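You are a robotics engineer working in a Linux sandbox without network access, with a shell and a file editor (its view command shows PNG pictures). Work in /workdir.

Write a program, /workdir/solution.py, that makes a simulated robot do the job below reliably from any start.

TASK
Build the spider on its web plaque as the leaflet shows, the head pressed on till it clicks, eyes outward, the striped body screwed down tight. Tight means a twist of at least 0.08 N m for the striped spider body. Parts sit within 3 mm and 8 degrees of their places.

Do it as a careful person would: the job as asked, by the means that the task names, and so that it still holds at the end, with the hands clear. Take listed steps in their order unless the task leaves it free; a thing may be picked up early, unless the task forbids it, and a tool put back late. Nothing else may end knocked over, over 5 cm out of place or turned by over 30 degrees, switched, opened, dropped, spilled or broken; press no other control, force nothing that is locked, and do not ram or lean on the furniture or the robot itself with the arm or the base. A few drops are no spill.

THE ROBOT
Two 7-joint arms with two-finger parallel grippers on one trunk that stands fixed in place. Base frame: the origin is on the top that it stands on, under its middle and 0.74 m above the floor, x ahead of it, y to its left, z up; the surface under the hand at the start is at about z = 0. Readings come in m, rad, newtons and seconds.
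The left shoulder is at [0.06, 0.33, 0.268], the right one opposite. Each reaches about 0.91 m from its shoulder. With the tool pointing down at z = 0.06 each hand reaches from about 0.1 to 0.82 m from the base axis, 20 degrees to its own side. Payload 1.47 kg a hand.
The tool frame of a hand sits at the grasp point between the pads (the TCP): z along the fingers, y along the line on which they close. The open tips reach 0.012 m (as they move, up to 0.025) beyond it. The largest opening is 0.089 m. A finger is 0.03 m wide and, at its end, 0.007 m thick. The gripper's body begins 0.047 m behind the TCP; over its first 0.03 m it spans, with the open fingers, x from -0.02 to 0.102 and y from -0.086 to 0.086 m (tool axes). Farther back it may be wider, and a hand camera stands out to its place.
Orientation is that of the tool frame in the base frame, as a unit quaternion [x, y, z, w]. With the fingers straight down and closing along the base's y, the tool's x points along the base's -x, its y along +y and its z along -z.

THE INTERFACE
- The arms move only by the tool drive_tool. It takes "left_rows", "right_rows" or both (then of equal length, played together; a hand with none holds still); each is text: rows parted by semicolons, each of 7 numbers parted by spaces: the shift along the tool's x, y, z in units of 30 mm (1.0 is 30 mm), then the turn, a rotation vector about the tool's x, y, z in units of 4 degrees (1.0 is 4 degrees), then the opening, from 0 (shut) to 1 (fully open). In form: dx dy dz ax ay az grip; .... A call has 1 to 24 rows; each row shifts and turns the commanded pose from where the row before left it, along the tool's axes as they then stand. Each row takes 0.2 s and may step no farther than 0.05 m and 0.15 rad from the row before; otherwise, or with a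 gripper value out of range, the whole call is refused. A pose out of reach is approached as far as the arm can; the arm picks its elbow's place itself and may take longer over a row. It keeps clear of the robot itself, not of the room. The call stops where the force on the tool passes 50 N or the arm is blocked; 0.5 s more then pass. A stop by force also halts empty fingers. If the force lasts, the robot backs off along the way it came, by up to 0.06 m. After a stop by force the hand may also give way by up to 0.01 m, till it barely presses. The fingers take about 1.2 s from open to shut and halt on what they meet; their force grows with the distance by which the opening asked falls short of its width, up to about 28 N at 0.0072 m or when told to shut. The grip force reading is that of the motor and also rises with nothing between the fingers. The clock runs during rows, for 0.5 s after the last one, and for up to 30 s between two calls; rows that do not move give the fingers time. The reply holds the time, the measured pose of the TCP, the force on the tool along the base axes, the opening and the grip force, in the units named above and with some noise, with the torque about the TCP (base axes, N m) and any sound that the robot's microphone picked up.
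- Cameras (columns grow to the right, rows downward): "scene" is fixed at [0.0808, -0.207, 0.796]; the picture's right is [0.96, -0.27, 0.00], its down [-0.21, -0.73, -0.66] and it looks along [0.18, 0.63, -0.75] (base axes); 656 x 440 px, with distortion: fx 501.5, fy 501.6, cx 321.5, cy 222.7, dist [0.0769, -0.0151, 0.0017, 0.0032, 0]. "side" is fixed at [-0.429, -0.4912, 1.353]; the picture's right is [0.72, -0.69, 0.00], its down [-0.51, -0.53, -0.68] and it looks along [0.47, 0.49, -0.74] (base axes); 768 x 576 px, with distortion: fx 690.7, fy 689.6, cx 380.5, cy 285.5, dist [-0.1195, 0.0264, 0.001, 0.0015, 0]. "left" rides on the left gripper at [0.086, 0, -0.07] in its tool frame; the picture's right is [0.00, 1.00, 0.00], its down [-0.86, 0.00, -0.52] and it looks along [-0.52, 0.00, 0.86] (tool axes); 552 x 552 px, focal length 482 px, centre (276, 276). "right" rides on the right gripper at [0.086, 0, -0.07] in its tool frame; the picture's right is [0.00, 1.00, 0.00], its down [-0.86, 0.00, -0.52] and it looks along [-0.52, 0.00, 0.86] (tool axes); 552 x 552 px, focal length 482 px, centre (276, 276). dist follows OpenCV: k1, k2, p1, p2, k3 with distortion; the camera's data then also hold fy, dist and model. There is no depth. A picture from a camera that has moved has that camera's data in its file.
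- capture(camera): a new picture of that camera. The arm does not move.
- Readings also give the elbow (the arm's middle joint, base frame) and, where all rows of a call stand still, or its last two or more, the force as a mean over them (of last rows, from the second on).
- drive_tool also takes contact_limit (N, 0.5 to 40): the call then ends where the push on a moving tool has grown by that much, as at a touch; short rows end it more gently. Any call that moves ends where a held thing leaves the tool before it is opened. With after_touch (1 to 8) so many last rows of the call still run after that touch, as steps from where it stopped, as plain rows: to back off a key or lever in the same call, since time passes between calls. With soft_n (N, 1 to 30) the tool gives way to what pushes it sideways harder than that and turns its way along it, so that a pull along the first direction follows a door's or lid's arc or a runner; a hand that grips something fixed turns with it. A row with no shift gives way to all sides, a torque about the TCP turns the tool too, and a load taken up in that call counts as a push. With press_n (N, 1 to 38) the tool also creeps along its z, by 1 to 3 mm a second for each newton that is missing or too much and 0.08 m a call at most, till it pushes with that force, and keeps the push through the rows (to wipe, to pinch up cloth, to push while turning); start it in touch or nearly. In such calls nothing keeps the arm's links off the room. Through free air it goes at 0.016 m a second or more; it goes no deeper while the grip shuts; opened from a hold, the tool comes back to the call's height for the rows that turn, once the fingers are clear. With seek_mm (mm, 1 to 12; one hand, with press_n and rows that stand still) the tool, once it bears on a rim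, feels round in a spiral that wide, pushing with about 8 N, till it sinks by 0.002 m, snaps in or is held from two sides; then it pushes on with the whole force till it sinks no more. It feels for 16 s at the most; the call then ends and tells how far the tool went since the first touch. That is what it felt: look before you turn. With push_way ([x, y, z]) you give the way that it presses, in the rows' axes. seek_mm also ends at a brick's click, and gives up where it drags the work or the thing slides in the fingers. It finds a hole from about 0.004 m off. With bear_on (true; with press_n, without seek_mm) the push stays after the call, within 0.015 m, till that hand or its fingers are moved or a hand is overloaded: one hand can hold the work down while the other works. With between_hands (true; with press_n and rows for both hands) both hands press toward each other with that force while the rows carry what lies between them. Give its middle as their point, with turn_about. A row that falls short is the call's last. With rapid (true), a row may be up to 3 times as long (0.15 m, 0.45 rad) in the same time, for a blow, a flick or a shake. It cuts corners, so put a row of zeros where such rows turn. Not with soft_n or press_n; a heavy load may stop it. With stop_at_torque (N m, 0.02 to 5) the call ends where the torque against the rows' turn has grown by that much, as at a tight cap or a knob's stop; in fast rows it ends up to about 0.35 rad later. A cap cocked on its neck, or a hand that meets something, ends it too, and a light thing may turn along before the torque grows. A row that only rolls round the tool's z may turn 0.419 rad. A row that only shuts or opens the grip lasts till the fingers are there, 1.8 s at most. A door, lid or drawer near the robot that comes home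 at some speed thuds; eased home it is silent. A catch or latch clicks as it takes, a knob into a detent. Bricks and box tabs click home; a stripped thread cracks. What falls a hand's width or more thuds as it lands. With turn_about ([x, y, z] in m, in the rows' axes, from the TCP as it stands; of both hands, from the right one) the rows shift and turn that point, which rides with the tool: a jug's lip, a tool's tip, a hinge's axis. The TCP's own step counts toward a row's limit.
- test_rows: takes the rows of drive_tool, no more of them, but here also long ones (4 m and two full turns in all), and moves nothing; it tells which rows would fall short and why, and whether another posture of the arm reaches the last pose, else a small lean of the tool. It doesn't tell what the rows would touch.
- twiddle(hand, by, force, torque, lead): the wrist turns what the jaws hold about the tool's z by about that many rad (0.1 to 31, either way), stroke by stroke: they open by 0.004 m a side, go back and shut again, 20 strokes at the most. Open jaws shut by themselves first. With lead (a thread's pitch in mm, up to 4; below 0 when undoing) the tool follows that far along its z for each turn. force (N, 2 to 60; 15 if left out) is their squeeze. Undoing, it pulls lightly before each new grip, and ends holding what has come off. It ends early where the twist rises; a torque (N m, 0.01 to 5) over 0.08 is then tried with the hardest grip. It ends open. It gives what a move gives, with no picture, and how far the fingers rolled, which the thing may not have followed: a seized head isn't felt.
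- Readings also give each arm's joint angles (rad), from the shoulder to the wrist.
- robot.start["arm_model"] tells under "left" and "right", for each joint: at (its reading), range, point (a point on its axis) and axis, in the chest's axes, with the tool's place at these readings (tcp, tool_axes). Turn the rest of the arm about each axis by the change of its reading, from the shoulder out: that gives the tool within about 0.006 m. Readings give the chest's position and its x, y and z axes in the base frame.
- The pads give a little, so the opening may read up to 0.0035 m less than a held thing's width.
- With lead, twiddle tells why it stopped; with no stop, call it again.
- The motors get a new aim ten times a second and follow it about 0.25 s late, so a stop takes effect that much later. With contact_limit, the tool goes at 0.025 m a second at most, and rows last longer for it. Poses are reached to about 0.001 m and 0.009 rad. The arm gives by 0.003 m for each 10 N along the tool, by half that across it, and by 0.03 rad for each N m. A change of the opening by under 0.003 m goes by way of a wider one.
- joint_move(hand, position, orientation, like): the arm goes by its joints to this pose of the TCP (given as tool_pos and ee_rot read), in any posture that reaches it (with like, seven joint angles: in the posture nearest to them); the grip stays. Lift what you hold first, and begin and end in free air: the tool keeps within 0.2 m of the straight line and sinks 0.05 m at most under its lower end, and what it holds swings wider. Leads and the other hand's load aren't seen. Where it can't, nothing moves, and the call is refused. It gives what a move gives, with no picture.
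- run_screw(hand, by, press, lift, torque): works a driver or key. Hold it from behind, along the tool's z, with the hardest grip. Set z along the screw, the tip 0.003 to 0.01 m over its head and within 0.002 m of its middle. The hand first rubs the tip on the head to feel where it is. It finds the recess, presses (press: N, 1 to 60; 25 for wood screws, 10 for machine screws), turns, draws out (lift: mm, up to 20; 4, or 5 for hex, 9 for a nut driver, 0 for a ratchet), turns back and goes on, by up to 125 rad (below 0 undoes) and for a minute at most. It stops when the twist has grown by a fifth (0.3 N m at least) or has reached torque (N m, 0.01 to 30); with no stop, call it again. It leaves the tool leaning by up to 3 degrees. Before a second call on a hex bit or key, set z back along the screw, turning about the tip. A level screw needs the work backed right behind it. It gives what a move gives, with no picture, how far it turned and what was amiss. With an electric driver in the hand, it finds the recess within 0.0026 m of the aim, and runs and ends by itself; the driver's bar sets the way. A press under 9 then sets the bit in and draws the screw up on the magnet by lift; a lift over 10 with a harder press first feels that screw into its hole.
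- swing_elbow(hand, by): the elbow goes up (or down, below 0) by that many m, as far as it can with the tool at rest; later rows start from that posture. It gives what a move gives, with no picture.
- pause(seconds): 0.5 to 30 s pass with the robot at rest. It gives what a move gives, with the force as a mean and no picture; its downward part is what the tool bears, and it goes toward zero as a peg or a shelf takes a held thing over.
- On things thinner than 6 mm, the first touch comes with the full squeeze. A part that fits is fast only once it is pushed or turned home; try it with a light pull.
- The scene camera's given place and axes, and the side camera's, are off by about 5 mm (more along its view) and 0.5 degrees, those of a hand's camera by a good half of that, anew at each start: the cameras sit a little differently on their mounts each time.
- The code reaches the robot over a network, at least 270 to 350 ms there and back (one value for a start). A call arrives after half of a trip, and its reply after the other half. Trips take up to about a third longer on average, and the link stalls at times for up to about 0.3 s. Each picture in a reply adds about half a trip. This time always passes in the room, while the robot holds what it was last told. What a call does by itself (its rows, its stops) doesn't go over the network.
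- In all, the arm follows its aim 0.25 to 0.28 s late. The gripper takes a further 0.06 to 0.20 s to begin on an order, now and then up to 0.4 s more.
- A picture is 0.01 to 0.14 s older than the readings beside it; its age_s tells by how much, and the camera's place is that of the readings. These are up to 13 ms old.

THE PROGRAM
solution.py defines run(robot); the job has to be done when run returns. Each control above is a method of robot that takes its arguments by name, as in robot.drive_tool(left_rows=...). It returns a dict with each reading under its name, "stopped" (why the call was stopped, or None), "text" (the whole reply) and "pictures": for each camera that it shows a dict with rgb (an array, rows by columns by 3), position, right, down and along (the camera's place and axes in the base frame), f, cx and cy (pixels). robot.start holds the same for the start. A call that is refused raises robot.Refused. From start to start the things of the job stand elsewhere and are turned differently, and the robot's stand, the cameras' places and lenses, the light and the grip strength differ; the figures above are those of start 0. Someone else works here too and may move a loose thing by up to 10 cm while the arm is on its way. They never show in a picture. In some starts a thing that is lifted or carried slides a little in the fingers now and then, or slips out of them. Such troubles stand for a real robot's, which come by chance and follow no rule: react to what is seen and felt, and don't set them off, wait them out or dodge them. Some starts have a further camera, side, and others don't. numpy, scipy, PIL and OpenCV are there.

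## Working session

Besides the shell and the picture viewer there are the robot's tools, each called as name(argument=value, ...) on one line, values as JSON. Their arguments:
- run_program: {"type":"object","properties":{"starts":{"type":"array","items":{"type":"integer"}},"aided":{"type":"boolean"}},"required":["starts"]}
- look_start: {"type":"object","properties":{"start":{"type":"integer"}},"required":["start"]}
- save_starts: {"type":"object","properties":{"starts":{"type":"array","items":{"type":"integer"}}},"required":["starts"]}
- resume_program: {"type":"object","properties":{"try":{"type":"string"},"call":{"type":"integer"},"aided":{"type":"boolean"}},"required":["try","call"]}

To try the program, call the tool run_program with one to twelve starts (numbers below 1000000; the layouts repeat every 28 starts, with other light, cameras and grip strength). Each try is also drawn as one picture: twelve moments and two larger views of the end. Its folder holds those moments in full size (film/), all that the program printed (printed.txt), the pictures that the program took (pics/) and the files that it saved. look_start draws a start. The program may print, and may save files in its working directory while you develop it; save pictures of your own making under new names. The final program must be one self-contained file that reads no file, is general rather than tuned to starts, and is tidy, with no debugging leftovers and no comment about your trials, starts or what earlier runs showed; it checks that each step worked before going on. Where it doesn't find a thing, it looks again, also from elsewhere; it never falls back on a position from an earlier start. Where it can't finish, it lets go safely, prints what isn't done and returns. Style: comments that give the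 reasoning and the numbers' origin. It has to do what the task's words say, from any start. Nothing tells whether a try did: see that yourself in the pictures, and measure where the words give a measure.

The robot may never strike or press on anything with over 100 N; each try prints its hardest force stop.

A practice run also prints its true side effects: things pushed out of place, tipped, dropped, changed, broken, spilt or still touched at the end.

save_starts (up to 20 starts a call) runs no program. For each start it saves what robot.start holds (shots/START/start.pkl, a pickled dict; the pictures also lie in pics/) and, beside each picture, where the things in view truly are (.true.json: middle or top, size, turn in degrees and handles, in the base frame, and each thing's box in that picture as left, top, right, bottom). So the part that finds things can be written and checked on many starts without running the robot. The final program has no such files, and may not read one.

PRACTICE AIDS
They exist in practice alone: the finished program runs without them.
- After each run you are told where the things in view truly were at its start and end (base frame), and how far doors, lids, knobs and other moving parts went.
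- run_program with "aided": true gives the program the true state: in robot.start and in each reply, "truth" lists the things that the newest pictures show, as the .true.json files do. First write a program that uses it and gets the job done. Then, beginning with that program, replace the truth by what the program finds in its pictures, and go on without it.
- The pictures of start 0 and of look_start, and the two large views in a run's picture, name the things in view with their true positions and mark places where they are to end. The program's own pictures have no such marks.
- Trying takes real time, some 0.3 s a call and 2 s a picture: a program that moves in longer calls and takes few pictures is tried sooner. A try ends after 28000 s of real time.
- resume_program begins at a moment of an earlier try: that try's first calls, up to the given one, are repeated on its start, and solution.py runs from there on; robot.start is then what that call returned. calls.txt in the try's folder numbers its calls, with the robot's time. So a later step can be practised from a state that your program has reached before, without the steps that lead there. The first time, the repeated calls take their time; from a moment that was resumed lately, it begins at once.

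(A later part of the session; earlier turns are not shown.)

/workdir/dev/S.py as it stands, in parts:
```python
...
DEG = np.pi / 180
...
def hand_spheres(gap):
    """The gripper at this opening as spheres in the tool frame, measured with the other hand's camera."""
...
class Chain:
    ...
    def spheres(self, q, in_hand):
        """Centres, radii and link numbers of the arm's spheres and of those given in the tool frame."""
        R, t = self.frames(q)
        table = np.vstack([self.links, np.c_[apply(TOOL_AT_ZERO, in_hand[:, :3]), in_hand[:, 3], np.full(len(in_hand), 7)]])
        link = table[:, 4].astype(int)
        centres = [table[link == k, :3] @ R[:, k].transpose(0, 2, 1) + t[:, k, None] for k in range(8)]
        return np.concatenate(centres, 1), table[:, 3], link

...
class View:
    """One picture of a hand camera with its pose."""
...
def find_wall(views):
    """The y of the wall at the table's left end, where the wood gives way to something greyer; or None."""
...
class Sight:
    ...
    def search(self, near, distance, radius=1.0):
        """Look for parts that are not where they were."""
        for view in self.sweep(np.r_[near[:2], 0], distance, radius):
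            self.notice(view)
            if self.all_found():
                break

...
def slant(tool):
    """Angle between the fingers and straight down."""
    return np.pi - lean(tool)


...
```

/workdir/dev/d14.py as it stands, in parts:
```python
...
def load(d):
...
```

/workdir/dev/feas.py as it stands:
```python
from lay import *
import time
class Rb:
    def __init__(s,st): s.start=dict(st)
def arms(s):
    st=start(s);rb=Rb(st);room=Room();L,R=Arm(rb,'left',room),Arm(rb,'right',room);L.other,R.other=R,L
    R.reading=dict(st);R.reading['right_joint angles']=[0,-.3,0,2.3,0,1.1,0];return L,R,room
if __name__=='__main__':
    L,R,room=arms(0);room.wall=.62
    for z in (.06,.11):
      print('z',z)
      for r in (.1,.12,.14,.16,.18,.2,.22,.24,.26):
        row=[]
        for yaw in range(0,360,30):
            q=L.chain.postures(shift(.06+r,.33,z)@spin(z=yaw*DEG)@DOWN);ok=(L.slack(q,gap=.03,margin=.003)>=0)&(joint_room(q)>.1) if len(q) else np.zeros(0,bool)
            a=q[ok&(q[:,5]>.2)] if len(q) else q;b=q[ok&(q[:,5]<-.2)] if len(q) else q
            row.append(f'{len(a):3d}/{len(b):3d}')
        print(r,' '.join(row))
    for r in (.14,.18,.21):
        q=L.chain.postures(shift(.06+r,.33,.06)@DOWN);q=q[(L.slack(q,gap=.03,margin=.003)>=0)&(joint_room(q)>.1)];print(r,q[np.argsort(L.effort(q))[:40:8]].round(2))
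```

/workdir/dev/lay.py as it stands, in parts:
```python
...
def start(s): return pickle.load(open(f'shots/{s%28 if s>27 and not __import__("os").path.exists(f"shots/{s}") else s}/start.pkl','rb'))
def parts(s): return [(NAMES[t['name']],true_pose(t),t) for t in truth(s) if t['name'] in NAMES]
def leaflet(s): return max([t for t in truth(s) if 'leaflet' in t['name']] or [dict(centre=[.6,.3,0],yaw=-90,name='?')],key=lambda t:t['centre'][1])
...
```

```bash
cd /workdir && grep -h "force on the tool\|stopped" runs/018_start*/log.txt | cut -c1-330 | head; cat > dev/a_self.py <<'EOF'
from feas import *
import re
rec=sum([pickle.load(open(f'runs/018_start{s}/self.pkl','rb')) for s in (5,8)],[])
L,R,room=arms(5)
print(rec[0][3])
for q,gap,text,test,T in rec:
    m=re.search(r'\(row \d+: ([^;]*);',text)
    hs=hand_spheres(gap);c,r,l=L.chain.spheres(q,hs);c=c[0]
    d=np.linalg.norm(c[:,None]-c,axis=2)-r[:,None]-r
    ok=(l[:,None]>=l[None]+3)
    d=np.where(ok,d,9);i,j=np.unravel_index(d.argmin(),d.shape)
    loc=(hs[i-len(L.chain.links),:4]*1000).round() if l[i]==7 else (L.chain.links[i,:4]*1000).round()
    print(f'{d[i,j]*1000:5.1f}',int(l[i]),int(l[j]),loc,(c[j]*1000).round(),f'r {np.hypot(*(T[:2,3]-[.06,.33])):.3f} z {T[2,3]:.3f} sl {slant(T)/DEG:.0f} gap {gap:.3f} q4 {q[3]:.2f}',m.group(1)[-14:] if m else '-')
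EOF
python3 dev/a_self.py > /tmp/self.txt; head -8 /tmp/self.txt | cut -c1-400; grep "body$" /tmp/self.txt | sort -k2,3 -k1,1n | sed 's/  */ /g; s/. robot.s body//' | head -130; grep -vc "body$" /tmp/self.txt
```

```text
  288   reply 216.8 stopped (left hand): the force on the tool passed its limit at 50 N (the readings are from after the stop); the commanded pose is now the measured one the left wrist leant on something, up to 14 N|head pan, tilt: [0.414, 1.051]|stops so far: 1, the hardest at 50 N|stopped (left hand): the force on the tool pa
  297   reply 218.6 stopped (left hand): the arm was blocked; the commanded pose is now the measured one the left wrist leant on something, up to 47 N|head pan, tilt: [0.414, 1.051]|hardest press of base, trunk or arm so far: 40 N|stops so far: 2, the hardest at 50 N|stopped (left hand): the arm was blocked; the commanded pose i
  303   reply 222.2 stopped (left hand): the arm was blocked (hand on something outside); the commanded pose is now the measured one the left wrist leant on something, up to 45 N|head pan, tilt: [0.414, 1.051]|hardest press of base, trunk or arm so far: 40 N|stops so far: 3, the hardest at 50 N|stopped (left hand): the arm was b
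  308   reply 225.2 stopped (left hand): the arm was blocked (hand on something outside); the commanded pose is now the measured one the left wrist leant on something, up to 49 N|head pan, tilt: [0.414, 1.051]|hardest press of base, trunk or arm so far: 48 N|stops so far: 4, the hardest at 50 N|stopped (left hand): the arm was b
  314   reply 229.0 stopped (left hand): the arm was blocked (hand on something outside); the commanded pose is now the measured one the left wrist leant on something, up to 40 N|head pan, tilt: [0.414, 1.051]|hardest press of base, trunk or arm so far: 48 N|stops so far: 5, the hardest at 50 N|stopped (left hand): the arm was b
  685   reply 538.2 stopped in row 5 (left hand): the arm was blocked (upper arm on something outside); the commanded pose is now the measured one the left upper arm leant on something, up to 21 N|head pan, tilt: [0.414, 1.051]|hardest press of base, trunk or arm so far: 48 N|stops so far: 6, the hardest at 50 N|stopped in row 5
  764   reply 610.1 stopped (left hand): the arm was blocked (upper arm on something outside); the commanded pose is now the measured one the left upper arm leant on something, up to 76 N|head pan, tilt: [0.414, 1.051]|hardest press of base, trunk or arm so far: 70 N|stops so far: 7, the hardest at 50 N|stopped (left hand): the 
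  775   reply 620.5 stopped in row 6 (left hand): the arm was blocked (upper arm on something outside); the commanded pose is now the measured one the left upper arm leant on something, up to 50 N|head pan, tilt: [0.414, 1.051]|hardest press of base, trunk or arm so far: 70 N|stops so far: 8, the hardest at 50 N|stopped in row 6
  942   reply 766.6 stopped in row 2 (left hand): the force on the tool changed by as much as was asked (hand on the robot's body); the commanded pose now lies on the row's line, as far along as the tool got head pan, tilt: [0.414, 1.051]|hardest press of base, trunk or arm so far: 70 N|stops so far: 8, the hardest at 50 N|stopp
  943   reply 767.6 stopped in row 1 (left hand): the arm was blocked (hand on the robot's body); the commanded pose is now the measured one left hand out of reach, approached as far as the arm can: row 1 (row 1: the arm would meet the robot's body; short by 0.02 m and 0.017 rad)|head pan, tilt: [0.414, 1.051]|hardest press of b
left hand would fall short: row 6, 7, 8, 9, 10 (row 6: the arm would meet the robot's body; short by 0.009 m and 0.0 rad; no clear posture reaches the last pose from here)
 30.6 7 0 [ 10. -18.  20.   5.] [ 60. 330.  88.] r 0.111 z 0.101 sl 39 gap 0.030 q4 2.88 e robot's body
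 13.9 7 0 [-10. -39.  14.   5.] [ 60. 330. 123.] r 0.107 z 0.099 sl 45 gap 0.072 q4 2.83 e robot's body
 15.4 7 2 [ 89.   0. -80.  21.] [108. 266. 268.] r 0.112 z 0.099 sl 47 gap 0.030 q4 2.80 e robot's body
 25.4 7 0 [  0. -56. -47.  12.] [ 60. 330.  88.] r 0.131 z 0.048 sl 12 gap 0.030 q4 2.85 e robot's body
 26.8 7 0 [-8. 42.  4.  7.] [ 60. 330. 123.] r 0.121 z 0.100 sl 33 gap 0.072 q4 2.86 e robot's body
 26.9 7 0 [10. 18. 20.  5.] [ 60. 330.  88.] r 0.108 z 0.100 sl 35 gap 0.031 q4 2.93 e robot's body
 39.6 7 0 [ 0. 25. 19.  5.] [ 60. 330.  53.] r 0.123 z 0.067 sl 38 gap 0.043 q4 2.88 e robot's body
 23.6 5 1 [-25. 65. 605. 33.] [ 60. 330. 268.] r 0.158 z 0.066 sl 10 gap 0.030 q4 3.04 
 23.9 5 1 [-25. 65. 605. 33.] [ 60. 330. 268.] r 0.118 z 0.050 sl 19 gap 0.030 q4 3.04 
 25.5 5 1 [-25. 65. 605. 33.] [ 60. 330. 268.] r 0.162 z 0.058 sl 9 gap 0.044 q4 3.16 
 28.7 5 1 [-25. 65. 605. 33.] [ 60. 330. 268.] r 0.141 z 0.100 sl 8 gap 0.072 q4 3.05 
 11.1 5 2 [-25. 0. 505. 41.] [-22. 236. 299.] r 0.117 z 0.043 sl 17 gap 0.030 q4 2.90 
 17.1 5 2 [-25. 0. 505. 41.] [-38. 248. 278.] r 0.111 z 0.100 sl 32 gap 0.030 q4 2.90 
 18.8 5 2 [-25. 0. 505. 41.] [ 90. 241. 355.] r 0.134 z 0.040 sl 28 gap 0.044 q4 2.97 
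 27.7 5 2 [-25. 0. 505. 41.] [ 29. 241. 355.] r 0.112 z 0.062 sl 41 gap 0.030 q4 2.85 
 28.4 5 2 [-25. 0. 505. 41.] [145. 349. 362.] r 0.115 z 0.049 sl 41 gap 0.030 q4 2.85 
 30.7 5 2 [-25. 0. 505. 41.] [ 1. 258. 314.] r 0.125 z 0.059 sl 18 gap 0.072 q4 3.14 
 9.9 7 0 [ 89. 0. -80. 21.] [ 60. 330. 158.] r 0.109 z 0.035 sl 34 gap 0.044 q4 2.93 
 12.1 7 0 [-42. 0. -92. 23.] [ 60. 330. 158.] r 0.106 z 0.046 sl 13 gap 0.030 q4 3.01 
 13.3 7 0 [-42. 0. -92. 23.] [ 60. 330. 158.] r 0.106 z 0.049 sl 21 gap 0.072 q4 2.83 
 13.7 7 0 [ 89. 0. -80. 21.] [ 60. 330. 158.] r 0.136 z 0.050 sl 23 gap 0.030 q4 2.96 
 13.9 7 0 [-10. -39. 14. 5.] [ 60. 330. 123.] r 0.107 z 0.099 sl 45 gap 0.072 q4 2.83 
 14.0 7 0 [ 89. 0. -80. 21.] [ 60. 330. 158.] r 0.128 z 0.039 sl 28 gap 0.072 q4 3.01 
 14.2 7 0 [ 89. 0. -80. 21.] [ 60. 330. 123.] r 0.119 z 0.053 sl 5 gap 0.044 q4 3.03 
 14.4 7 0 [ 0. 61. -51. 12.] [ 60. 330. 123.] r 0.123 z 0.068 sl 19 gap 0.043 q4 2.88 
 15.5 7 0 [ 89. 0. -80. 21.] [ 60. 330. 158.] r 0.121 z 0.054 sl 30 gap 0.030 q4 2.65 
 16.8 7 0 [ 89. 0. -80. 21.] [ 60. 330. 158.] r 0.146 z 0.062 sl 17 gap 0.030 q4 2.65 
 17.3 7 0 [ 0. -56. -47. 12.] [ 60. 330. 158.] r 0.106 z 0.100 sl 22 gap 0.030 q4 2.75 
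 17.3 7 0 [ -42. 0. -106. 23.] [ 60. 330. 158.] r 0.126 z 0.046 sl 4 gap 0.044 q4 3.11 
 17.5 7 0 [-42. 0. -92. 23.] [ 60. 330. 158.] r 0.123 z 0.060 sl 25 gap 0.030 q4 3.16 
 17.6 7 0 [ 89. 0. -80. 21.] [ 60. 330. 158.] r 0.127 z 0.047 sl 31 gap 0.043 q4 2.99 
 17.8 7 0 [-10. -39. 14. 5.] [ 79. 284. 0.] r 0.107 z 0.032 sl 17 gap 0.072 q4 2.96 
 17.9 7 0 [ 0. -56. -47. 12.] [ 60. 330. 123.] r 0.125 z 0.063 sl 15 gap 0.030 q4 2.86 
 18.1 7 0 [ 0. -61. -52. 12.] [ 60. 330. 158.] r 0.113 z 0.100 sl 15 gap 0.044 q4 2.80 
 18.9 7 0 [-42. 0. -92. 23.] [ 60. 330. 123.] r 0.119 z 0.031 sl 6 gap 0.030 q4 2.90 
 19.1 7 0 [ -42. 0. -106. 23.] [ 60. 330. 123.] r 0.143 z 0.039 sl 7 gap 0.071 q4 3.05 
 19.5 7 0 [ 89. 0. -80. 21.] [ 60. 330. 158.] r 0.134 z 0.050 sl 26 gap 0.044 q4 2.92 
 20.0 7 0 [ -42. 0. -106. 23.] [ 60. 330. 158.] r 0.137 z 0.056 sl 9 gap 0.044 q4 3.12 
 20.0 7 0 [ 89. 0. -80. 21.] [ 60. 330. 123.] r 0.121 z 0.034 sl 14 gap 0.072 q4 3.16 
 20.1 7 0 [ 0. 61. -52. 12.] [ 60. 330. 158.] r 0.116 z 0.100 sl 19 gap 0.044 q4 2.81 
 20.3 7 0 [ 0. 71. -61. 12.] [ 60. 330. 123.] r 0.161 z 0.068 sl 15 gap 0.072 q4 3.05 
 20.8 7 0 [ 89. 0. -80. 21.] [ 60. 330. 158.] r 0.102 z 0.042 sl 42 gap 0.030 q4 2.91 
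 21.1 7 0 [ 0. -56. -47. 12.] [ 60. 330. 123.] r 0.128 z 0.059 sl 4 gap 0.030 q4 2.88 
 21.1 7 0 [-10. 18. 20. 5.] [ 60. 330. 88.] r 0.102 z 0.100 sl 43 gap 0.030 q4 2.59 
 21.3 7 0 [ 0. 56. -47. 12.] [ 60. 330. 158.] r 0.132 z 0.100 sl 20 gap 0.030 q4 2.84 
 21.3 7 0 [ 10. -18. 20. 5.] [ 60. 330. 88.] r 0.103 z 0.100 sl 44 gap 0.030 q4 2.82 
 21.4 7 0 [ 10. -39. 14. 5.] [ 60. 330. 53.] r 0.104 z 0.061 sl 32 gap 0.072 q4 2.64 
 21.5 7 0 [10. 18. 20. 5.] [ 60. 330. 53.] r 0.102 z 0.067 sl 41 gap 0.030 q4 2.89 
 21.8 7 0 [ 0. -71. -61. 12.] [ 60. 330. 158.] r 0.130 z 0.093 sl 13 gap 0.072 q4 2.81 
 22.1 7 0 [ 10. -25. 19. 5.] [ 60. 330. 53.] r 0.108 z 0.048 sl 40 gap 0.044 q4 2.91 
 22.1 7 0 [-10. -18. 20. 5.] [ 60. 330. 18.] r 0.089 z 0.058 sl 41 gap 0.030 q4 3.08 
 22.8 7 0 [-42. 0. -92. 23.] [ 60. 330. 158.] r 0.111 z 0.062 sl 25 gap 0.043 q4 2.88 
 23.0 7 0 [ 89. 0. -80. 21.] [ 60. 330. 123.] r 0.129 z 0.042 sl 28 gap 0.044 q4 3.12 
 23.0 7 0 [ 89. 0. -80. 21.] [ 60. 330. 158.] r 0.110 z 0.043 sl 39 gap 0.044 q4 2.82 
 23.1 7 0 [10. 39. 14. 5.] [ 60. 330. 53.] r 0.110 z 0.047 sl 32 gap 0.072 q4 3.01 
 23.2 7 0 [ 89. 0. -80. 21.] [ 60. 330. 158.] r 0.116 z 0.046 sl 26 gap 0.072 q4 2.94 
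 23.4 7 0 [ 10. -39. 14. 5.] [ 60. 330. 123.] r 0.101 z 0.099 sl 32 gap 0.072 q4 3.00 
 23.6 7 0 [ 89. 0. -80. 21.] [ 60. 330. 158.] r 0.134 z 0.041 sl 24 gap 0.030 q4 3.04 
 23.7 7 0 [-10. 39. 14. 5.] [ 60. 330. 88.] r 0.119 z 0.101 sl 25 gap 0.072 q4 2.68 
 23.8 7 0 [ 89. 0. -80. 21.] [ 60. 330. 123.] r 0.127 z 0.060 sl 10 gap 0.072 q4 2.99 
 24.6 7 0 [ 0. -56. -47. 12.] [ 60. 330. 158.] r 0.119 z 0.099 sl 19 gap 0.030 q4 3.05 
 24.6 7 0 [ 89. 0. -80. 21.] [ 60. 330. 158.] r 0.107 z 0.039 sl 37 gap 0.071 q4 2.52 
 24.6 7 0 [-10. 39. 14. 5.] [ 60. 330. 88.] r 0.117 z 0.069 sl 42 gap 0.071 q4 2.45 
 24.7 7 0 [-10. 18. 20. 5.] [ 60. 330. 88.] r 0.104 z 0.101 sl 43 gap 0.030 q4 2.51 
 24.8 7 0 [-42. 0. -92. 23.] [ 60. 330. 158.] r 0.103 z 0.044 sl 20 gap 0.030 q4 2.81 
 24.8 7 0 [10. 25. 19. 5.] [ 60. 330. 53.] r 0.107 z 0.054 sl 22 gap 0.044 q4 3.15 
 24.8 7 0 [10. 25. 19. 5.] [ 60. 330. 88.] r 0.110 z 0.100 sl 30 gap 0.043 q4 2.96 
 24.9 7 0 [ 0. 56. -47. 12.] [ 60. 330. 158.] r 0.122 z 0.099 sl 18 gap 0.030 q4 3.10 
 25.1 7 0 [ 0. 61. -52. 12.] [ 60. 330. 123.] r 0.128 z 0.057 sl 20 gap 0.044 q4 3.10 
 25.2 7 0 [ 0. -56. -47. 12.] [ 60. 330. 123.] r 0.116 z 0.064 sl 25 gap 0.030 q4 3.02 
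 25.2 7 0 [ 0. -71. -61. 12.] [ 60. 330. 158.] r 0.137 z 0.067 sl 16 gap 0.072 q4 2.70 
 25.2 7 0 [10. 25. 19. 5.] [ 60. 330. 53.] r 0.109 z 0.055 sl 37 gap 0.044 q4 2.59 
 25.3 7 0 [ -42. 0. -106. 23.] [ 60. 330. 158.] r 0.136 z 0.049 sl 24 gap 0.030 q4 3.10 
 25.4 7 0 [ 0. -56. -47. 12.] [ 60. 330. 88.] r 0.131 z 0.048 sl 12 gap 0.030 q4 2.85 
 25.4 7 0 [ 89. 0. -80. 21.] [ 60. 330. 123.] r 0.114 z 0.059 sl 24 gap 0.044 q4 3.17 
 25.7 7 0 [ 0. 56. -47. 12.] [ 60. 330. 158.] r 0.113 z 0.101 sl 28 gap 0.030 q4 2.98 
 25.9 7 0 [ 0. -56. -47. 12.] [ 60. 330. 123.] r 0.117 z 0.044 sl 23 gap 0.030 q4 3.11 
 26.0 7 0 [ 0. 61. -52. 12.] [ 60. 330. 123.] r 0.134 z 0.049 sl 17 gap 0.044 q4 2.80 
 26.1 7 0 [ 0. -56. -47. 12.] [ 60. 330. 123.] r 0.111 z 0.051 sl 31 gap 0.030 q4 3.05 
 26.2 7 0 [ 0. -56. -47. 12.] [ 60. 330. 123.] r 0.142 z 0.068 sl 27 gap 0.030 q4 2.83 
 26.4 7 0 [ 0. -61. -52. 12.] [ 60. 330. 158.] r 0.142 z 0.099 sl 7 gap 0.044 q4 2.90 
 26.5 7 0 [-10. 18. 20. 5.] [ 60. 330. 53.] r 0.106 z 0.057 sl 37 gap 0.029 q4 2.94 
 26.7 7 0 [ 0. -61. -52. 12.] [ 60. 330. 88.] r 0.154 z 0.066 sl 17 gap 0.044 q4 2.99 
 26.8 7 0 [-8. 42. 4. 7.] [ 60. 330. 123.] r 0.121 z 0.100 sl 33 gap 0.072 q4 2.86 
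 26.9 7 0 [10. 18. 20. 5.] [ 60. 330. 88.] r 0.108 z 0.100 sl 35 gap 0.031 q4 2.93 
 27.0 7 0 [ 89. 0. -80. 21.] [ 60. 330. 158.] r 0.110 z 0.069 sl 23 gap 0.030 q4 2.71 
 27.7 7 0 [-10. -18. 20. 5.] [ 60. 330. 88.] r 0.109 z 0.100 sl 40 gap 0.030 q4 2.88 
 27.9 7 0 [ 0. 56. -47. 12.] [ 60. 330. 88.] r 0.119 z 0.039 sl 25 gap 0.030 q4 2.74 
 28.1 7 0 [-10. 39. 14. 5.] [ 60. 330. 123.] r 0.098 z 0.100 sl 29 gap 0.073 q4 2.76 
 28.2 7 0 [ 0. -56. -47. 12.] [ 60. 330. 88.] r 0.117 z 0.045 sl 17 gap 0.030 q4 2.86 
 28.6 7 0 [ 0. -71. -62. 12.] [ 60. 330. 123.] r 0.135 z 0.042 sl 18 gap 0.073 q4 2.86 
 28.6 7 0 [-10. 18. 20. 5.] [ 60. 330. 88.] r 0.110 z 0.099 sl 44 gap 0.029 q4 2.47 
 28.7 7 0 [ 10. -18. 20. 5.] [ 60. 330. 88.] r 0.105 z 0.100 sl 33 gap 0.030 q4 2.87 
 28.9 7 0 [-10. -25. 19. 5.] [ 60. 330. 88.] r 0.106 z 0.099 sl 42 gap 0.044 q4 2.55 
 29.2 7 0 [-42. 0. -92. 23.] [ 60. 330. 158.] r 0.119 z 0.057 sl 9 gap 0.044 q4 2.90 
 29.8 7 0 [ 0. 56. -47. 12.] [ 60. 330. 88.] r 0.141 z 0.047 sl 6 gap 0.030 q4 2.83 
 29.9 7 0 [-10. 18. 20. 5.] [ 60. 330. 88.] r 0.104 z 0.099 sl 28 gap 0.030 q4 3.03 
 30.6 7 0 [ 10. -18. 20. 5.] [ 60. 330. 88.] r 0.111 z 0.101 sl 39 gap 0.030 q4 2.88 
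 31.0 7 0 [ 0. 56. -47. 12.] [ 60. 330. 123.] r 0.118 z 0.042 sl 28 gap 0.030 q4 2.99 
 31.5 7 0 [ 0. -71. -61. 12.] [ 60. 330. 123.] r 0.126 z 0.059 sl 5 gap 0.072 q4 3.00 
 32.2 7 0 [-10. -18. 20. 5.] [ 60. 330. 88.] r 0.104 z 0.102 sl 35 gap 0.030 q4 2.63 
 32.5 7 0 [-10. -18. 20. 5.] [ 60. 330. 53.] r 0.108 z 0.056 sl 25 gap 0.030 q4 2.77 
 32.7 7 0 [-10. 39. 14. 5.] [106. 311. 0.] r 0.109 z 0.044 sl 36 gap 0.073 q4 2.91 
 32.8 7 0 [ 0. 71. -61. 12.] [ 60. 330. 158.] r 0.135 z 0.066 sl 18 gap 0.072 q4 2.71 
 33.7 7 0 [-10. -39. 14. 5.] [ 60. 330. 53.] r 0.120 z 0.042 sl 35 gap 0.072 q4 2.59 
 34.0 7 0 [ 0. -56. -47. 12.] [ 60. 330. 158.] r 0.119 z 0.100 sl 24 gap 0.030 q4 2.68 
 34.0 7 0 [-42. 0. -92. 23.] [ 60. 330. 158.] r 0.117 z 0.066 sl 14 gap 0.044 q4 2.85 
 34.1 7 0 [ 89. 0. -80. 21.] [ 60. 330. 158.] r 0.120 z 0.038 sl 29 gap 0.072 q4 2.58 
 34.3 7 0 [ 0. 56. -47. 12.] [ 60. 330. 123.] r 0.117 z 0.062 sl 28 gap 0.030 q4 2.71 
 34.3 7 0 [-10. 18. 20. 5.] [ 60. 330. 53.] r 0.114 z 0.065 sl 27 gap 0.030 q4 2.72 
 34.9 7 0 [-10. 25. 19. 5.] [ 60. 330. 88.] r 0.119 z 0.101 sl 18 gap 0.044 q4 3.02 
 35.0 7 0 [10. 18. 20. 5.] [ 60. 330. 53.] r 0.117 z 0.063 sl 30 gap 0.030 q4 3.00 
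 35.1 7 0 [-10. -25. 19. 5.] [ 60. 330. 53.] r 0.115 z 0.057 sl 28 gap 0.045 q4 3.01 
 35.5 7 0 [ 10. -25. 19. 5.] [ 60. 330. 53.] r 0.120 z 0.055 sl 35 gap 0.044 q4 2.56 
 35.6 7 0 [ 10. -18. 20. 5.] [ 60. 330. 53.] r 0.116 z 0.056 sl 37 gap 0.030 q4 2.52 
 35.7 7 0 [-10. -18. 20. 5.] [ 60. 330. 88.] r 0.117 z 0.099 sl 37 gap 0.030 q4 2.88 
 36.1 7 0 [ 89. 0. -80. 21.] [ 60. 330. 158.] r 0.120 z 0.067 sl 18 gap 0.044 q4 2.75 
 36.7 7 0 [-10. 18. 20. 5.] [ 60. 330. 53.] r 0.118 z 0.064 sl 35 gap 0.030 q4 2.67 
 37.2 7 0 [-10. -18. 20. 5.] [ 60. 330. 53.] r 0.119 z 0.047 sl 37 gap 0.030 q4 2.88 
 37.3 7 0 [10. 18. 20. 5.] [ 60. 330. 53.] r 0.119 z 0.057 sl 37 gap 0.030 q4 2.53 
 37.5 7 0 [-10. 18. 20. 5.] [ 60. 330. 53.] r 0.117 z 0.064 sl 29 gap 0.030 q4 2.98 
 37.8 7 0 [ 10. -18. 20. 5.] [ 60. 330. 53.] r 0.120 z 0.053 sl 29 gap 0.030 q4 3.02 
 38.0 7 0 [-10. 39. 14. 5.] [ 60. 330. 88.] r 0.106 z 0.099 sl 40 gap 0.072 q4 2.79 
 38.5 7 0 [ 10. -25. 19. 5.] [ 60. 330. 53.] r 0.125 z 0.058 sl 38 gap 0.044 q4 2.88 
 38.5 7 0 [-10. -39. 14. 5.] [ 60. 330. 53.] r 0.115 z 0.069 sl 30 gap 0.072 q4 2.66 
 38.6 7 0 [ 8. -21. 10. 7.] [ 60. 330. 53.] r 0.119 z 0.050 sl 35 gap 0.030 q4 2.98 
 38.9 7 0 [ 0. -56. -47. 12.] [ 60. 330. 123.] r 0.120 z 0.052 sl 26 gap 0.030 q4 3.05 
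 38.9 7 0 [-10. -25. 19. 5.] [ 60. 330. 53.] r 0.125 z 0.054 sl 34 gap 0.044 q4 2.97 
 39.1 7 0 [10. 39. 14. 5.] [ 60. 330. 88.] r 0.131 z 0.069 sl 40 gap 0.072 q4 2.44 
 39.2 7 0 [ 10. -18. 20. 5.] [ 60. 330. 53.] r 0.121 z 0.046 sl 39 gap 0.030 q4 2.48 
 39.3 7 0 [10. 25. 19. 5.] [ 60. 330. 88.] r 0.125 z 0.070 sl 39 gap 0.044 q4 2.87 
 39.4 7 0 [10. 25. 19. 5.] [ 60. 330. 53.] r 0.126 z 0.056 sl 32 gap 0.043 q4 2.96 
 39.6 7 0 [ 0. 25. 19. 5.] [ 60. 330. 53.] r 0.123 z 0.067 sl 38 gap 0.043 q4 2.88 
 40.3 7 0 [ 10. -18. 20. 5.] [ 60. 330. 53.] r 0.122 z 0.054 sl 40 gap 0.030 q4 2.53 
 40.5 7 0 [ 10. -39. 14. 5.] [ 60. 330. 53.] r 0.134 z 0.061 sl 28 gap 0.072 q4 2.66 
 48.7 7 0 [-10. 39. 14. 5.] [ 60. 330. 53.] r 0.135 z 0.047 sl 30 gap 0.073 q4 2.84 
 17.8 7 1 [ 89. 0. -80. 21.] [ 60. 330. 198.] r 0.106 z 0.098 sl 40 gap 0.030 q4 2.58 
7
```

```bash
cd /workdir && grep -n "room\|calibrated" runs/018_start5/log.txt | cut -c1-200; grep -n -B6 "reply 216.8" runs/018_start5/log.txt | cut -c1-250;  grep -h "leant\|robot's body)" runs/018_start*/log.txt | sed 's/|head pan.*\[\([^]]*\)\] \[\([^]]*\)\] \([0-9.]*\)$/ \1 | \2/' | cut -c1-260 | head -20; grep -c . runs/018_start8/log.txt; awk '$2>205 && $2<232' runs/018_start5/calls.txt
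```

```text
1:    2 room 0.54 [array([528., 248.,   0.,   0.,   0.,  -1.])]
8:   21 [0] calibrated [ 1.3  2.4 -0.  -0.1  0.1 -0.1] [213.1 188.1   0.    0.    0.    2.9] 0.27
20:   69 room 0.544 [array([528., 252.,   0.,   0.,   0.,   0.])]
87-  242 no route [-2.646  0.421 -2.695  2.829  0.157  1.316 -2.627] [ 0.26 -0.54  0.04  2.92  0.18  1.24  0.6 ]
88-  247 no route [-2.646  0.421 -2.695  2.829  0.157  1.316 -2.627] [-0.01 -0.61  1.16  2.74  0.28  1.33  2.68]
89-  252 no route [-2.646  0.421 -2.695  2.829  0.157  1.316 -2.627] [ 2.    0.7  -1.54  2.53 -2.63 -1.08  1.12]
90-  280   reply 210.5 None head pan, tilt: [0.414, 1.051] [-0.016  0.443  0.119] [-0.4 -0.5  0.4] 0.031
91-  283   reply 212.5 None head pan, tilt: [0.414, 1.051] [-0.15   0.321  0.347] [-0.5 -0.3  0. ] 0.031
92-  285   reply 214.4 None head pan, tilt: [0.414, 1.051] [0.043 0.314 0.453] [-0.7  0.6 -0.3] 0.031
93:  288   reply 216.8 stopped (left hand): the force on the tool passed its limit at 50 N (the readings are from after the stop); the commanded pose is now the measured one the left wrist leant on something, up to 14 N|head pan, tilt: [0.414, 1.051]
  288   reply 216.8 stopped (left hand): the force on the tool passed its limit at 50 N (the readings are from after the stop); the commanded pose is now the measured one the left wrist leant on something, up to 14 N 0.059 0.376 0.465 | -0.6  0.2  0.6
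  297   reply 218.6 stopped (left hand): the arm was blocked; the commanded pose is now the measured one the left wrist leant on something, up to 47 N 0.058 0.375 0.469 | -0.7  0.5  0.1
  303   reply 222.2 stopped (left hand): the arm was blocked (hand on something outside); the commanded pose is now the measured one the left wrist leant on something, up to 45 N 0.062 0.372 0.47  |  0.1 -0.8  0.4
  308   reply 225.2 stopped (left hand): the arm was blocked (hand on something outside); the commanded pose is now the measured one the left wrist leant on something, up to 49 N 0.062 0.371 0.471 |  0.  -0.5  0.3
  314   reply 229.0 stopped (left hand): the arm was blocked (hand on something outside); the commanded pose is now the measured one the left wrist leant on something, up to 40 N 0.063 0.37  0.473 | 0.  0.4 0.5
  685   reply 538.2 stopped in row 5 (left hand): the arm was blocked (upper arm on something outside); the commanded pose is now the measured one the left upper arm leant on something, up to 21 N 0.078 0.206 0.099 |  0.3 -0.3  0. 
  764   reply 610.1 stopped (left hand): the arm was blocked (upper arm on something outside); the commanded pose is now the measured one the left upper arm leant on something, up to 76 N 0.066 0.209 0.175 |  0.2 -0.2 -0.6
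  775   reply 620.5 stopped in row 6 (left hand): the arm was blocked (upper arm on something outside); the commanded pose is now the measured one the left upper arm leant on something, up to 50 N 0.099 0.23  0.058 | 0.  0.4 0.3
  942   reply 766.6 stopped in row 2 (left hand): the force on the tool changed by as much as was asked (hand on the robot's body); the commanded pose now lies on the row's line, as far along as the tool got head pan, tilt: [0.414, 1.051]|hardest press of base
  943   reply 767.6 stopped in row 1 (left hand): the arm was blocked (hand on the robot's body); the commanded pose is now the measured one left hand out of reach, approached as far as the arm can: row 1 (row 1: the arm would meet the robot's body; short by 0
  974   reply 801.2 stopped in row 5 (left hand): the arm was blocked (forearm on something outside); the commanded pose is now the measured one left hand out of reach, approached as far as the arm can: row 5 (row 5: the arm would meet the robot's body; short 
  975   reply 802.3 stopped in row 2 (left hand): the arm was blocked (forearm on something outside); the commanded pose is now the measured one the left forearm leant on something, up to 45 N 0.149 0.401 0.057 |  0.4 -0.2 -0.7
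  976   reply 803.4 stopped in row 2 (left hand): the arm was blocked (forearm on something outside); the commanded pose is now the measured one the left forearm leant on something, up to 61 N 0.147 0.4   0.057 |  0.5 -1.   0. 
  985   reply 809.4 None the left forearm leant on something, up to 18 N 0.384 0.454 0.155 | -0.1  0.5 -0.1
 1378   reply 1166.6 stopped in row 6 (left hand): the arm was blocked (upper arm on something outside); the commanded pose is now the measured one left hand out of reach, approached as far as the arm can: row 6 (row 6: the arm would meet the robot's body; sho
 1457   reply 1234.3 stopped (left hand): the arm was blocked; the commanded pose is now the measured one the left wrist leant on something, up to 55 N -0.101  0.423  0.888 |  0.1 -0.4  0.4
  452   reply 392.3 stopped (left hand): the arm was blocked (arm near the robot's body); the commanded pose is now the measured one stops so far: 1|stopped (left hand): the arm was blocked (arm near the robot's body); the commanded pose is now the measured on
521
83 210.5 s joint_move
84 212.5 s joint_move
85 214.4 s joint_move
86 216.8 s joint_move
87 218.6 s joint_move
88 222.2 s joint_move
89 225.2 s joint_move
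90 229.0 s joint_move
```

View /workdir/runs/018_start5/film.png

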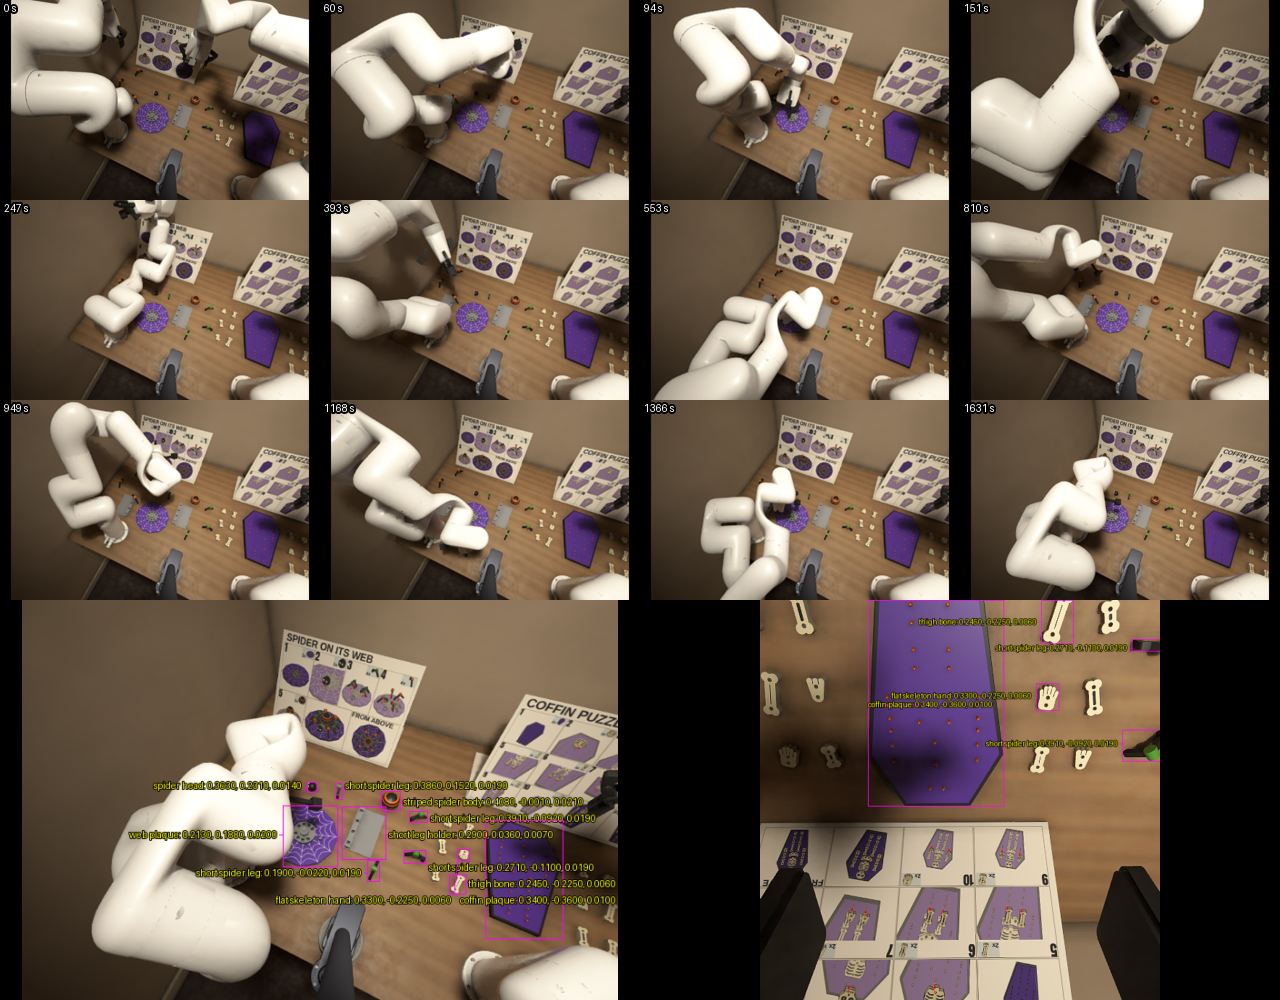

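```bash
cd /workdir && cat > dev/a_wall.py <<'EOF'
from feas import *
rec=pickle.load(open('runs/018_start5/self.pkl','rb'))
L,R,room=arms(5)
for q,gap,text,test,T in rec:
    c,r,l=L.chain.spheres(q,hand_spheres(gap));c=c[0];top=c[:,1]+r
    if 'leant' in text or 'outside' in text or top.max()>.53:
        i=top.argmax();print(q,[round(top[l==k].max(),3) for k in range(2,8)],c[i].round(3),[x[:90] for x in text.splitlines() if 'leant' in x or 'outside' in x][:1])
EOF
python3 dev/a_wall.py; grep -n "60[0-9]\.\|61[0-9]\.\|122[0-9]\.\|123[0-9]\." runs/018_start5/calls.txt | awk '$2>600' | tr '\n' ';'; grep -n "39[0-3]\.\|38[5-9]\." runs/018_start8/calls.txt | tr '\n' ';'
cat > /tmp/q.py <<'EOF'
def run(robot):
    print(robot.start["left_joint angles"], robot.start["left_tool_pos"])
EOF
cp /tmp/q.py solution.py
```

```text
[-1.122  0.768  2.595  2.979 -0.374  1.346  0.866] [np.float64(0.482), np.float64(0.52), np.float64(0.514), np.float64(0.304), np.float64(0.206), np.float64(0.244)] [0.15  0.473 0.514] ['the left upper arm leant on something, up to 21 N']
[ 2.426 -1.621 -1.337  3.03  -1.098  1.97   0.862] [np.float64(0.503), np.float64(0.533), np.float64(0.511), np.float64(0.319), np.float64(0.223), np.float64(0.256)] [0.314 0.486 0.275] ['the left upper arm leant on something, up to 50 N']
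[ 0.291 -0.984 -0.726  3.166 -0.789  1.375 -1.546] [np.float64(0.417), np.float64(0.506), np.float64(0.545), np.float64(0.485), np.float64(0.454), np.float64(0.448)] [-0.033  0.501  0.41 ] ['the left forearm leant on something, up to 59 N']
[ 1.157 -0.663 -0.014  3.005  0.124  1.351  2.197] [np.float64(0.472), np.float64(0.52), np.float64(0.535), np.float64(0.31), np.float64(0.241), np.float64(0.292)] [0.078 0.491 0.531] []
[ 1.426 -0.738  0.372  3.147  0.243  1.103 -2.499] [np.float64(0.489), np.float64(0.535), np.float64(0.52), np.float64(0.33), np.float64(0.244), np.float64(0.278)] [0.008 0.488 0.515] ['the left upper arm leant on something, up to 21 N']
254:254 602.6 s joint_move;255:255 605.0 s joint_move;256:256 607.3 s joint_move;257:257 610.1 s joint_move;258:258 613.0 s joint_move;259:259 614.6 s drive_tool;260:260 617.1 s drive_tool;261:261 617.4 s test_rows;559:559 1226.3 s joint_move;560:560 1229.3 s joint_move;561:561 1231.6 s joint_move;562:562 1234.3 s joint_move;563:563 1238.2 s joint_move;748:748 1600.1 s joint_move;749:749 1602.4 s joint_move;750:750 1606.1 s joint_move;751:751 1607.2 s drive_tool;752:752 1609.7 s drive_tool;753:753 1610.0 s test_rows;754:754 1611.9 s drive_tool;755:755 1613.0 s drive_tool;756:756 1614.2 s drive_tool;757:757 1618.6 s joint_move;191:191 385.4 s drive_tool;192:192 386.6 s drive_tool;193:193 387.9 s drive_tool;194:194 390.5 s joint_move;195:195 392.3 s joint_move;
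```

resume_program(try="018_start5", call=85)

```text
start 5: the program ran to its end; ended at 210 s after 0 calls; force stops 0; side effects: none; picture: runs/019_start5/film.png
truly, at the start (base frame, m): web plaque middle [0.213, 0.188, 0.02], turned 3.0 degrees; long spider leg middle [0.276, 0.329, 0.023], turned -122.0 degrees; long spider leg middle [0.346, 0.469, 0.021], turned -173.0 degrees; long spider leg middle [0.173, 0.469, 0.021], turned 132.0 degrees; long spider leg middle [0.469, 0.403, 0.021], turned -23.0 degrees; short spider leg middle [0.271, -0.11, 0.019], turned 92.0 degrees; short spider leg middle [0.391, -0.092, 0.019], turned -52.0 degrees; short spider leg middle [0.19, -0.022, 0.019], turned 174.0 degrees; short spider leg middle [0.386, 0.152, 0.019], turned 10.0 degrees; spider head middle [0.363, 0.231, 0.014], turned -168.0 degrees; striped spider body middle [0.408, -0.001, 0.021], turned -9.0 degrees; spider leaflet middle [0.625, 0.251, 0.133], turned -90.0 degrees; short leg holder middle [0.29, 0.036, 0.007], turned -90.0 degrees; flat skeleton foot middle [0.41, -0.17, 0.006], turned -93.0 degrees; long leg holder middle [0.221, 0.363, 0.007], turned 95.0 degrees; shin bone middle [0.33, -0.17, 0.006], turned -76.0 degrees
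truly, at the end (base frame, m): web plaque middle [0.213, 0.188, 0.02], turned 3.0 degrees; long spider leg middle [0.276, 0.329, 0.023], turned -122.0 degrees; long spider leg middle [0.346, 0.469, 0.021], turned -173.0 degrees; long spider leg middle [0.173, 0.469, 0.021], turned 132.0 degrees; long spider leg middle [0.469, 0.403, 0.021], turned -23.0 degrees; short spider leg middle [0.271, -0.11, 0.019], turned 92.0 degrees; short spider leg middle [0.391, -0.092, 0.019], turned -52.0 degrees; short spider leg middle [0.19, -0.022, 0.019], turned 174.0 degrees; short spider leg middle [0.386, 0.152, 0.019], turned 10.0 degrees; spider head middle [0.363, 0.231, 0.014], turned -168.0 degrees; striped spider body middle [0.408, -0.001, 0.021], turned -9.0 degrees; coffin plaque middle [0.34, -0.36, 0.01], turned -90.0 degrees; flat skeleton hand middle [0.33, -0.225, 0.006], turned -96.0 degrees; thigh bone middle [0.245, -0.225, 0.006], turned -103.0 degrees; upper arm bone middle [0.41, -0.225, 0.006], turned -97.0 degrees; shin bone middle [0.33, -0.17, 0.006], turned -76.0 degrees
[-0.103, 0.609, -2.883, 2.244, -0.278, 2.754, -1.445] [0.0422, 0.3137, 0.4537]
```

resume_program(try="018_start5", call=86)

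```text
start 5: the program ran to its end; ended at 212 s after 0 calls; force stops 0; side effects: none; picture: runs/020_start5/film.png
truly, at the start (base frame, m): web plaque middle [0.213, 0.188, 0.02], turned 3.0 degrees; long spider leg middle [0.276, 0.329, 0.023], turned -122.0 degrees; long spider leg middle [0.346, 0.469, 0.021], turned -173.0 degrees; long spider leg middle [0.173, 0.469, 0.021], turned 132.0 degrees; long spider leg middle [0.469, 0.403, 0.021], turned -23.0 degrees; short spider leg middle [0.271, -0.11, 0.019], turned 92.0 degrees; short spider leg middle [0.391, -0.092, 0.019], turned -52.0 degrees; short spider leg middle [0.19, -0.022, 0.019], turned 174.0 degrees; short spider leg middle [0.386, 0.152, 0.019], turned 10.0 degrees; spider head middle [0.363, 0.231, 0.014], turned -168.0 degrees; striped spider body middle [0.408, -0.001, 0.021], turned -9.0 degrees; spider leaflet middle [0.625, 0.251, 0.133], turned -90.0 degrees; short leg holder middle [0.29, 0.036, 0.007], turned -90.0 degrees; flat skeleton foot middle [0.41, -0.17, 0.006], turned -93.0 degrees; long leg holder middle [0.221, 0.363, 0.007], turned 95.0 degrees; shin bone middle [0.33, -0.17, 0.006], turned -76.0 degrees
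truly, at the end (base frame, m): web plaque middle [0.213, 0.188, 0.02], turned 3.0 degrees; long spider leg middle [0.276, 0.329, 0.023], turned -122.0 degrees; long spider leg middle [0.346, 0.469, 0.021], turned -173.0 degrees; long spider leg middle [0.173, 0.469, 0.021], turned 132.0 degrees; long spider leg middle [0.469, 0.403, 0.021], turned -23.0 degrees; short spider leg middle [0.271, -0.11, 0.019], turned 92.0 degrees; short spider leg middle [0.391, -0.092, 0.019], turned -52.0 degrees; short spider leg middle [0.19, -0.022, 0.019], turned 174.0 degrees; short spider leg middle [0.386, 0.152, 0.019], turned 10.0 degrees; spider head middle [0.363, 0.231, 0.014], turned -168.0 degrees; striped spider body middle [0.408, -0.001, 0.021], turned -9.0 degrees; coffin plaque middle [0.34, -0.36, 0.01], turned -90.0 degrees; flat skeleton hand middle [0.33, -0.225, 0.006], turned -96.0 degrees; thigh bone middle [0.245, -0.225, 0.006], turned -103.0 degrees; upper arm bone middle [0.41, -0.225, 0.006], turned -97.0 degrees; shin bone middle [0.33, -0.17, 0.006], turned -76.0 degrees
[0.445, 0.756, -2.864, 1.99, 0.005, 2.656, -1.312] [0.0623, 0.3769, 0.4666]
```

```bash
cd /workdir && cat > /tmp/a.py <<'EOF'
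import sys;sys.path[:0]=['/workdir','/workdir/dev']
from feas import *
L,R,room=arms(5)
for q in ([-0.103, 0.609, -2.883, 2.244, -0.278, 2.754, -1.445],[0.445, 0.756, -2.864, 1.99, 0.005, 2.656, -1.312]):
    c,r,l=L.chain.spheres(q,hand_spheres(.03));c=c[0];top=c[:,1]+r
    print([float(round(top[l==k].max(),3)) for k in range(2,8)],c[top.argmax()].round(3), [c[l==k].mean(0).round(2) for k in (4,5,6)])
for k in ('scene','side'):
    p=start(5)['pictures'].get(k)
    if p: print(k,p['position'])
for s in range(28):
    st=start(s);v=[View(st['pictures'][h],st[h+'_finger_gap']) for h in('left','right')]
    c,r,l=L.chain.spheres(st['left_joint angles'],hand_spheres(.089))
    ys=max(p[1][1,3] for p in parts(s))
    print(s,'wall',find_wall(v),'leaf',leaflet(s)['centre'][1],'arm',(c[0,:,1]+r).max().round(3),'part',round(ys,3),'cams',[np.round(st['pictures'][k]['position'],2) for k in ('scene','side') if k in st['pictures']])
EOF
python3 /tmp/a.py
```

```text
[0.386, 0.413, 0.428, 0.43, 0.442, 0.431] [-0.161  0.402  0.587] [array([0.09, 0.33, 0.59]), array([-0.11,  0.35,  0.61]), array([-0.16,  0.37,  0.54])]
[0.339, 0.327, 0.424, 0.465, 0.552, 0.515] [-0.059  0.512  0.649] [array([0.14, 0.29, 0.6 ]), array([0.01, 0.41, 0.68]), array([-0.03,  0.48,  0.65])]
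scene [-0.098  0.028  0.788]
side [ 0.374 -0.437  0.726]
0 wall 0.644000000000001 leaf 0.343 arm 0.583 part 0.609 cams [array([ 0.08, -0.21,  0.8 ]), array([-0.43, -0.49,  1.35])]
1 wall 0.584000000000001 leaf 0.3 arm 0.519 part 0.536 cams [array([-0.08, -0.23,  0.77]), array([ 0.41, -0.65,  0.92])]
2 wall 0.648000000000001 leaf 0.376 arm 0.615 part 0.595 cams [array([ 0.54, -0.66,  0.85]), array([-0.07, -0.28,  0.75])]
3 wall 0.640000000000001 leaf 0.323 arm 0.596 part 0.562 cams [array([ 0.06, -0.23,  0.81]), array([-0.46, -0.53,  1.36])]
4 wall 0.5440000000000009 leaf 0.292 arm 0.491 part 0.487 cams [array([ 0.62, -0.72,  0.82]), array([-0.3 , -0.32,  0.59])]
5 wall 0.5400000000000009 leaf 0.251 arm 0.533 part 0.473 cams [array([-0.1 ,  0.03,  0.79]), array([ 0.37, -0.44,  0.73])]
6 wall 0.592000000000001 leaf 0.338 arm 0.587 part 0.517 cams [array([-0.18, -0.13,  0.89]), array([-0.53, -0.48,  1.45])]
7 wall 0.640000000000001 leaf 0.3 arm 0.512 part 0.533 cams [array([-0.07, -0.15,  0.8 ]), array([ 0.6 , -0.26,  0.74])]
8 wall 0.8400000000000012 leaf -0.11 arm 0.82 part 0.781 cams [array([0.25, 0.4 , 1.13]), array([-1.22, -1.15,  0.88])]
9 wall 0.640000000000001 leaf 0.3 arm 0.583 part 0.576 cams [array([ 0.07, -0.2 ,  0.92]), array([ 0.31, -0.65,  1.53])]
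10 wall 0.5440000000000009 leaf 0.225 arm 0.501 part 0.491 cams [array([ 0.16, -0.54,  0.6 ]), array([0.09, 0.13, 1.03])]
11 wall 0.640000000000001 leaf 0.412 arm 0.584 part 0.583 cams [array([ 0.01, -0.23,  0.77]), array([-0.19, -0.72,  1.29])]
12 wall 0.6920000000000011 leaf -0.26 arm 0.698 part 0.595 cams [array([ 0.38, -0.4 ,  0.64]), array([0.02, 0.03, 1.02])]
13 wall 0.7400000000000011 leaf -0.21 arm 0.713 part 0.691 cams [array([ 0.6 , -0.04,  0.87]), array([0.09, 0.41, 1.04])]
14 wall 0.5400000000000009 leaf 0.258 arm 0.461 part 0.492 cams [array([-0.31, -0.31,  1.2 ]), array([0.57, 0.39, 1.36])]
15 wall 0.592000000000001 leaf 0.319 arm 0.5 part 0.463 cams [array([-0.1 , -0.29,  0.84]), array([ 0.49, -0.79,  0.8 ])]
16 wall 0.5440000000000009 leaf 0.226 arm 0.513 part 0.464 cams [array([ 0.6 , -0.66,  0.98]), array([-0.24, -0.32,  0.75])]
17 wall 0.8400000000000012 leaf -0.11 arm 0.819 part 0.742 cams [array([-0.1 ,  0.05,  0.8 ]), array([ 0.42, -0.41,  0.66])]
18 wall 0.5440000000000009 leaf 0.165 arm 0.471 part 0.428 cams [array([-0.11, -0.34,  0.75]), array([-0.03, -0.07,  1.32])]
19 wall 0.7920000000000011 leaf -0.16 arm 0.713 part 0.722 cams [array([ 0.47, -0.08,  0.92]), array([-0.44, -0.58,  0.69])]
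20 wall 0.5440000000000009 leaf 0.24 arm 0.468 part 0.482 cams [array([ 0.34, -0.48,  0.69]), array([0.07, 0.14, 1.04])]
21 wall 0.5360000000000009 leaf 0.202 arm 0.479 part 0.483 cams [array([ 0.54, -1.07,  1.11]), array([-0.01, -0.04,  0.99])]
22 wall 0.5440000000000009 leaf 0.3 arm 0.473 part 0.432 cams [array([-0.13, -0.25,  0.83]), array([-0.43, -0.64,  1.4 ])]
23 wall 0.7960000000000012 leaf -0.16 arm 0.713 part 0.679 cams [array([0.1 , 0.36, 1.08]), array([-0.02, -0.31,  0.72])]
24 wall 0.644000000000001 leaf 0.322 arm 0.573 part 0.596 cams [array([ 0.02, -0.28,  0.79]), array([0.31, 0.23, 1.02])]
25 wall 0.7400000000000011 leaf -0.21 arm 0.547 part 0.657 cams [array([-0.1 ,  0.04,  0.79]), array([ 0.05, -0.39,  0.69])]
26 wall 0.4880000000000008 leaf 0.162 arm 0.448 part 0.309 cams [array([ 0.41, -0.56,  0.6 ]), array([ 0.06, -0.17,  0.95])]
27 wall 0.7440000000000011 leaf -0.21 arm 0.713 part 0.684 cams [array([ 0.22, -0.19,  0.89]), array([0.11, 0.63, 1.02])]
```

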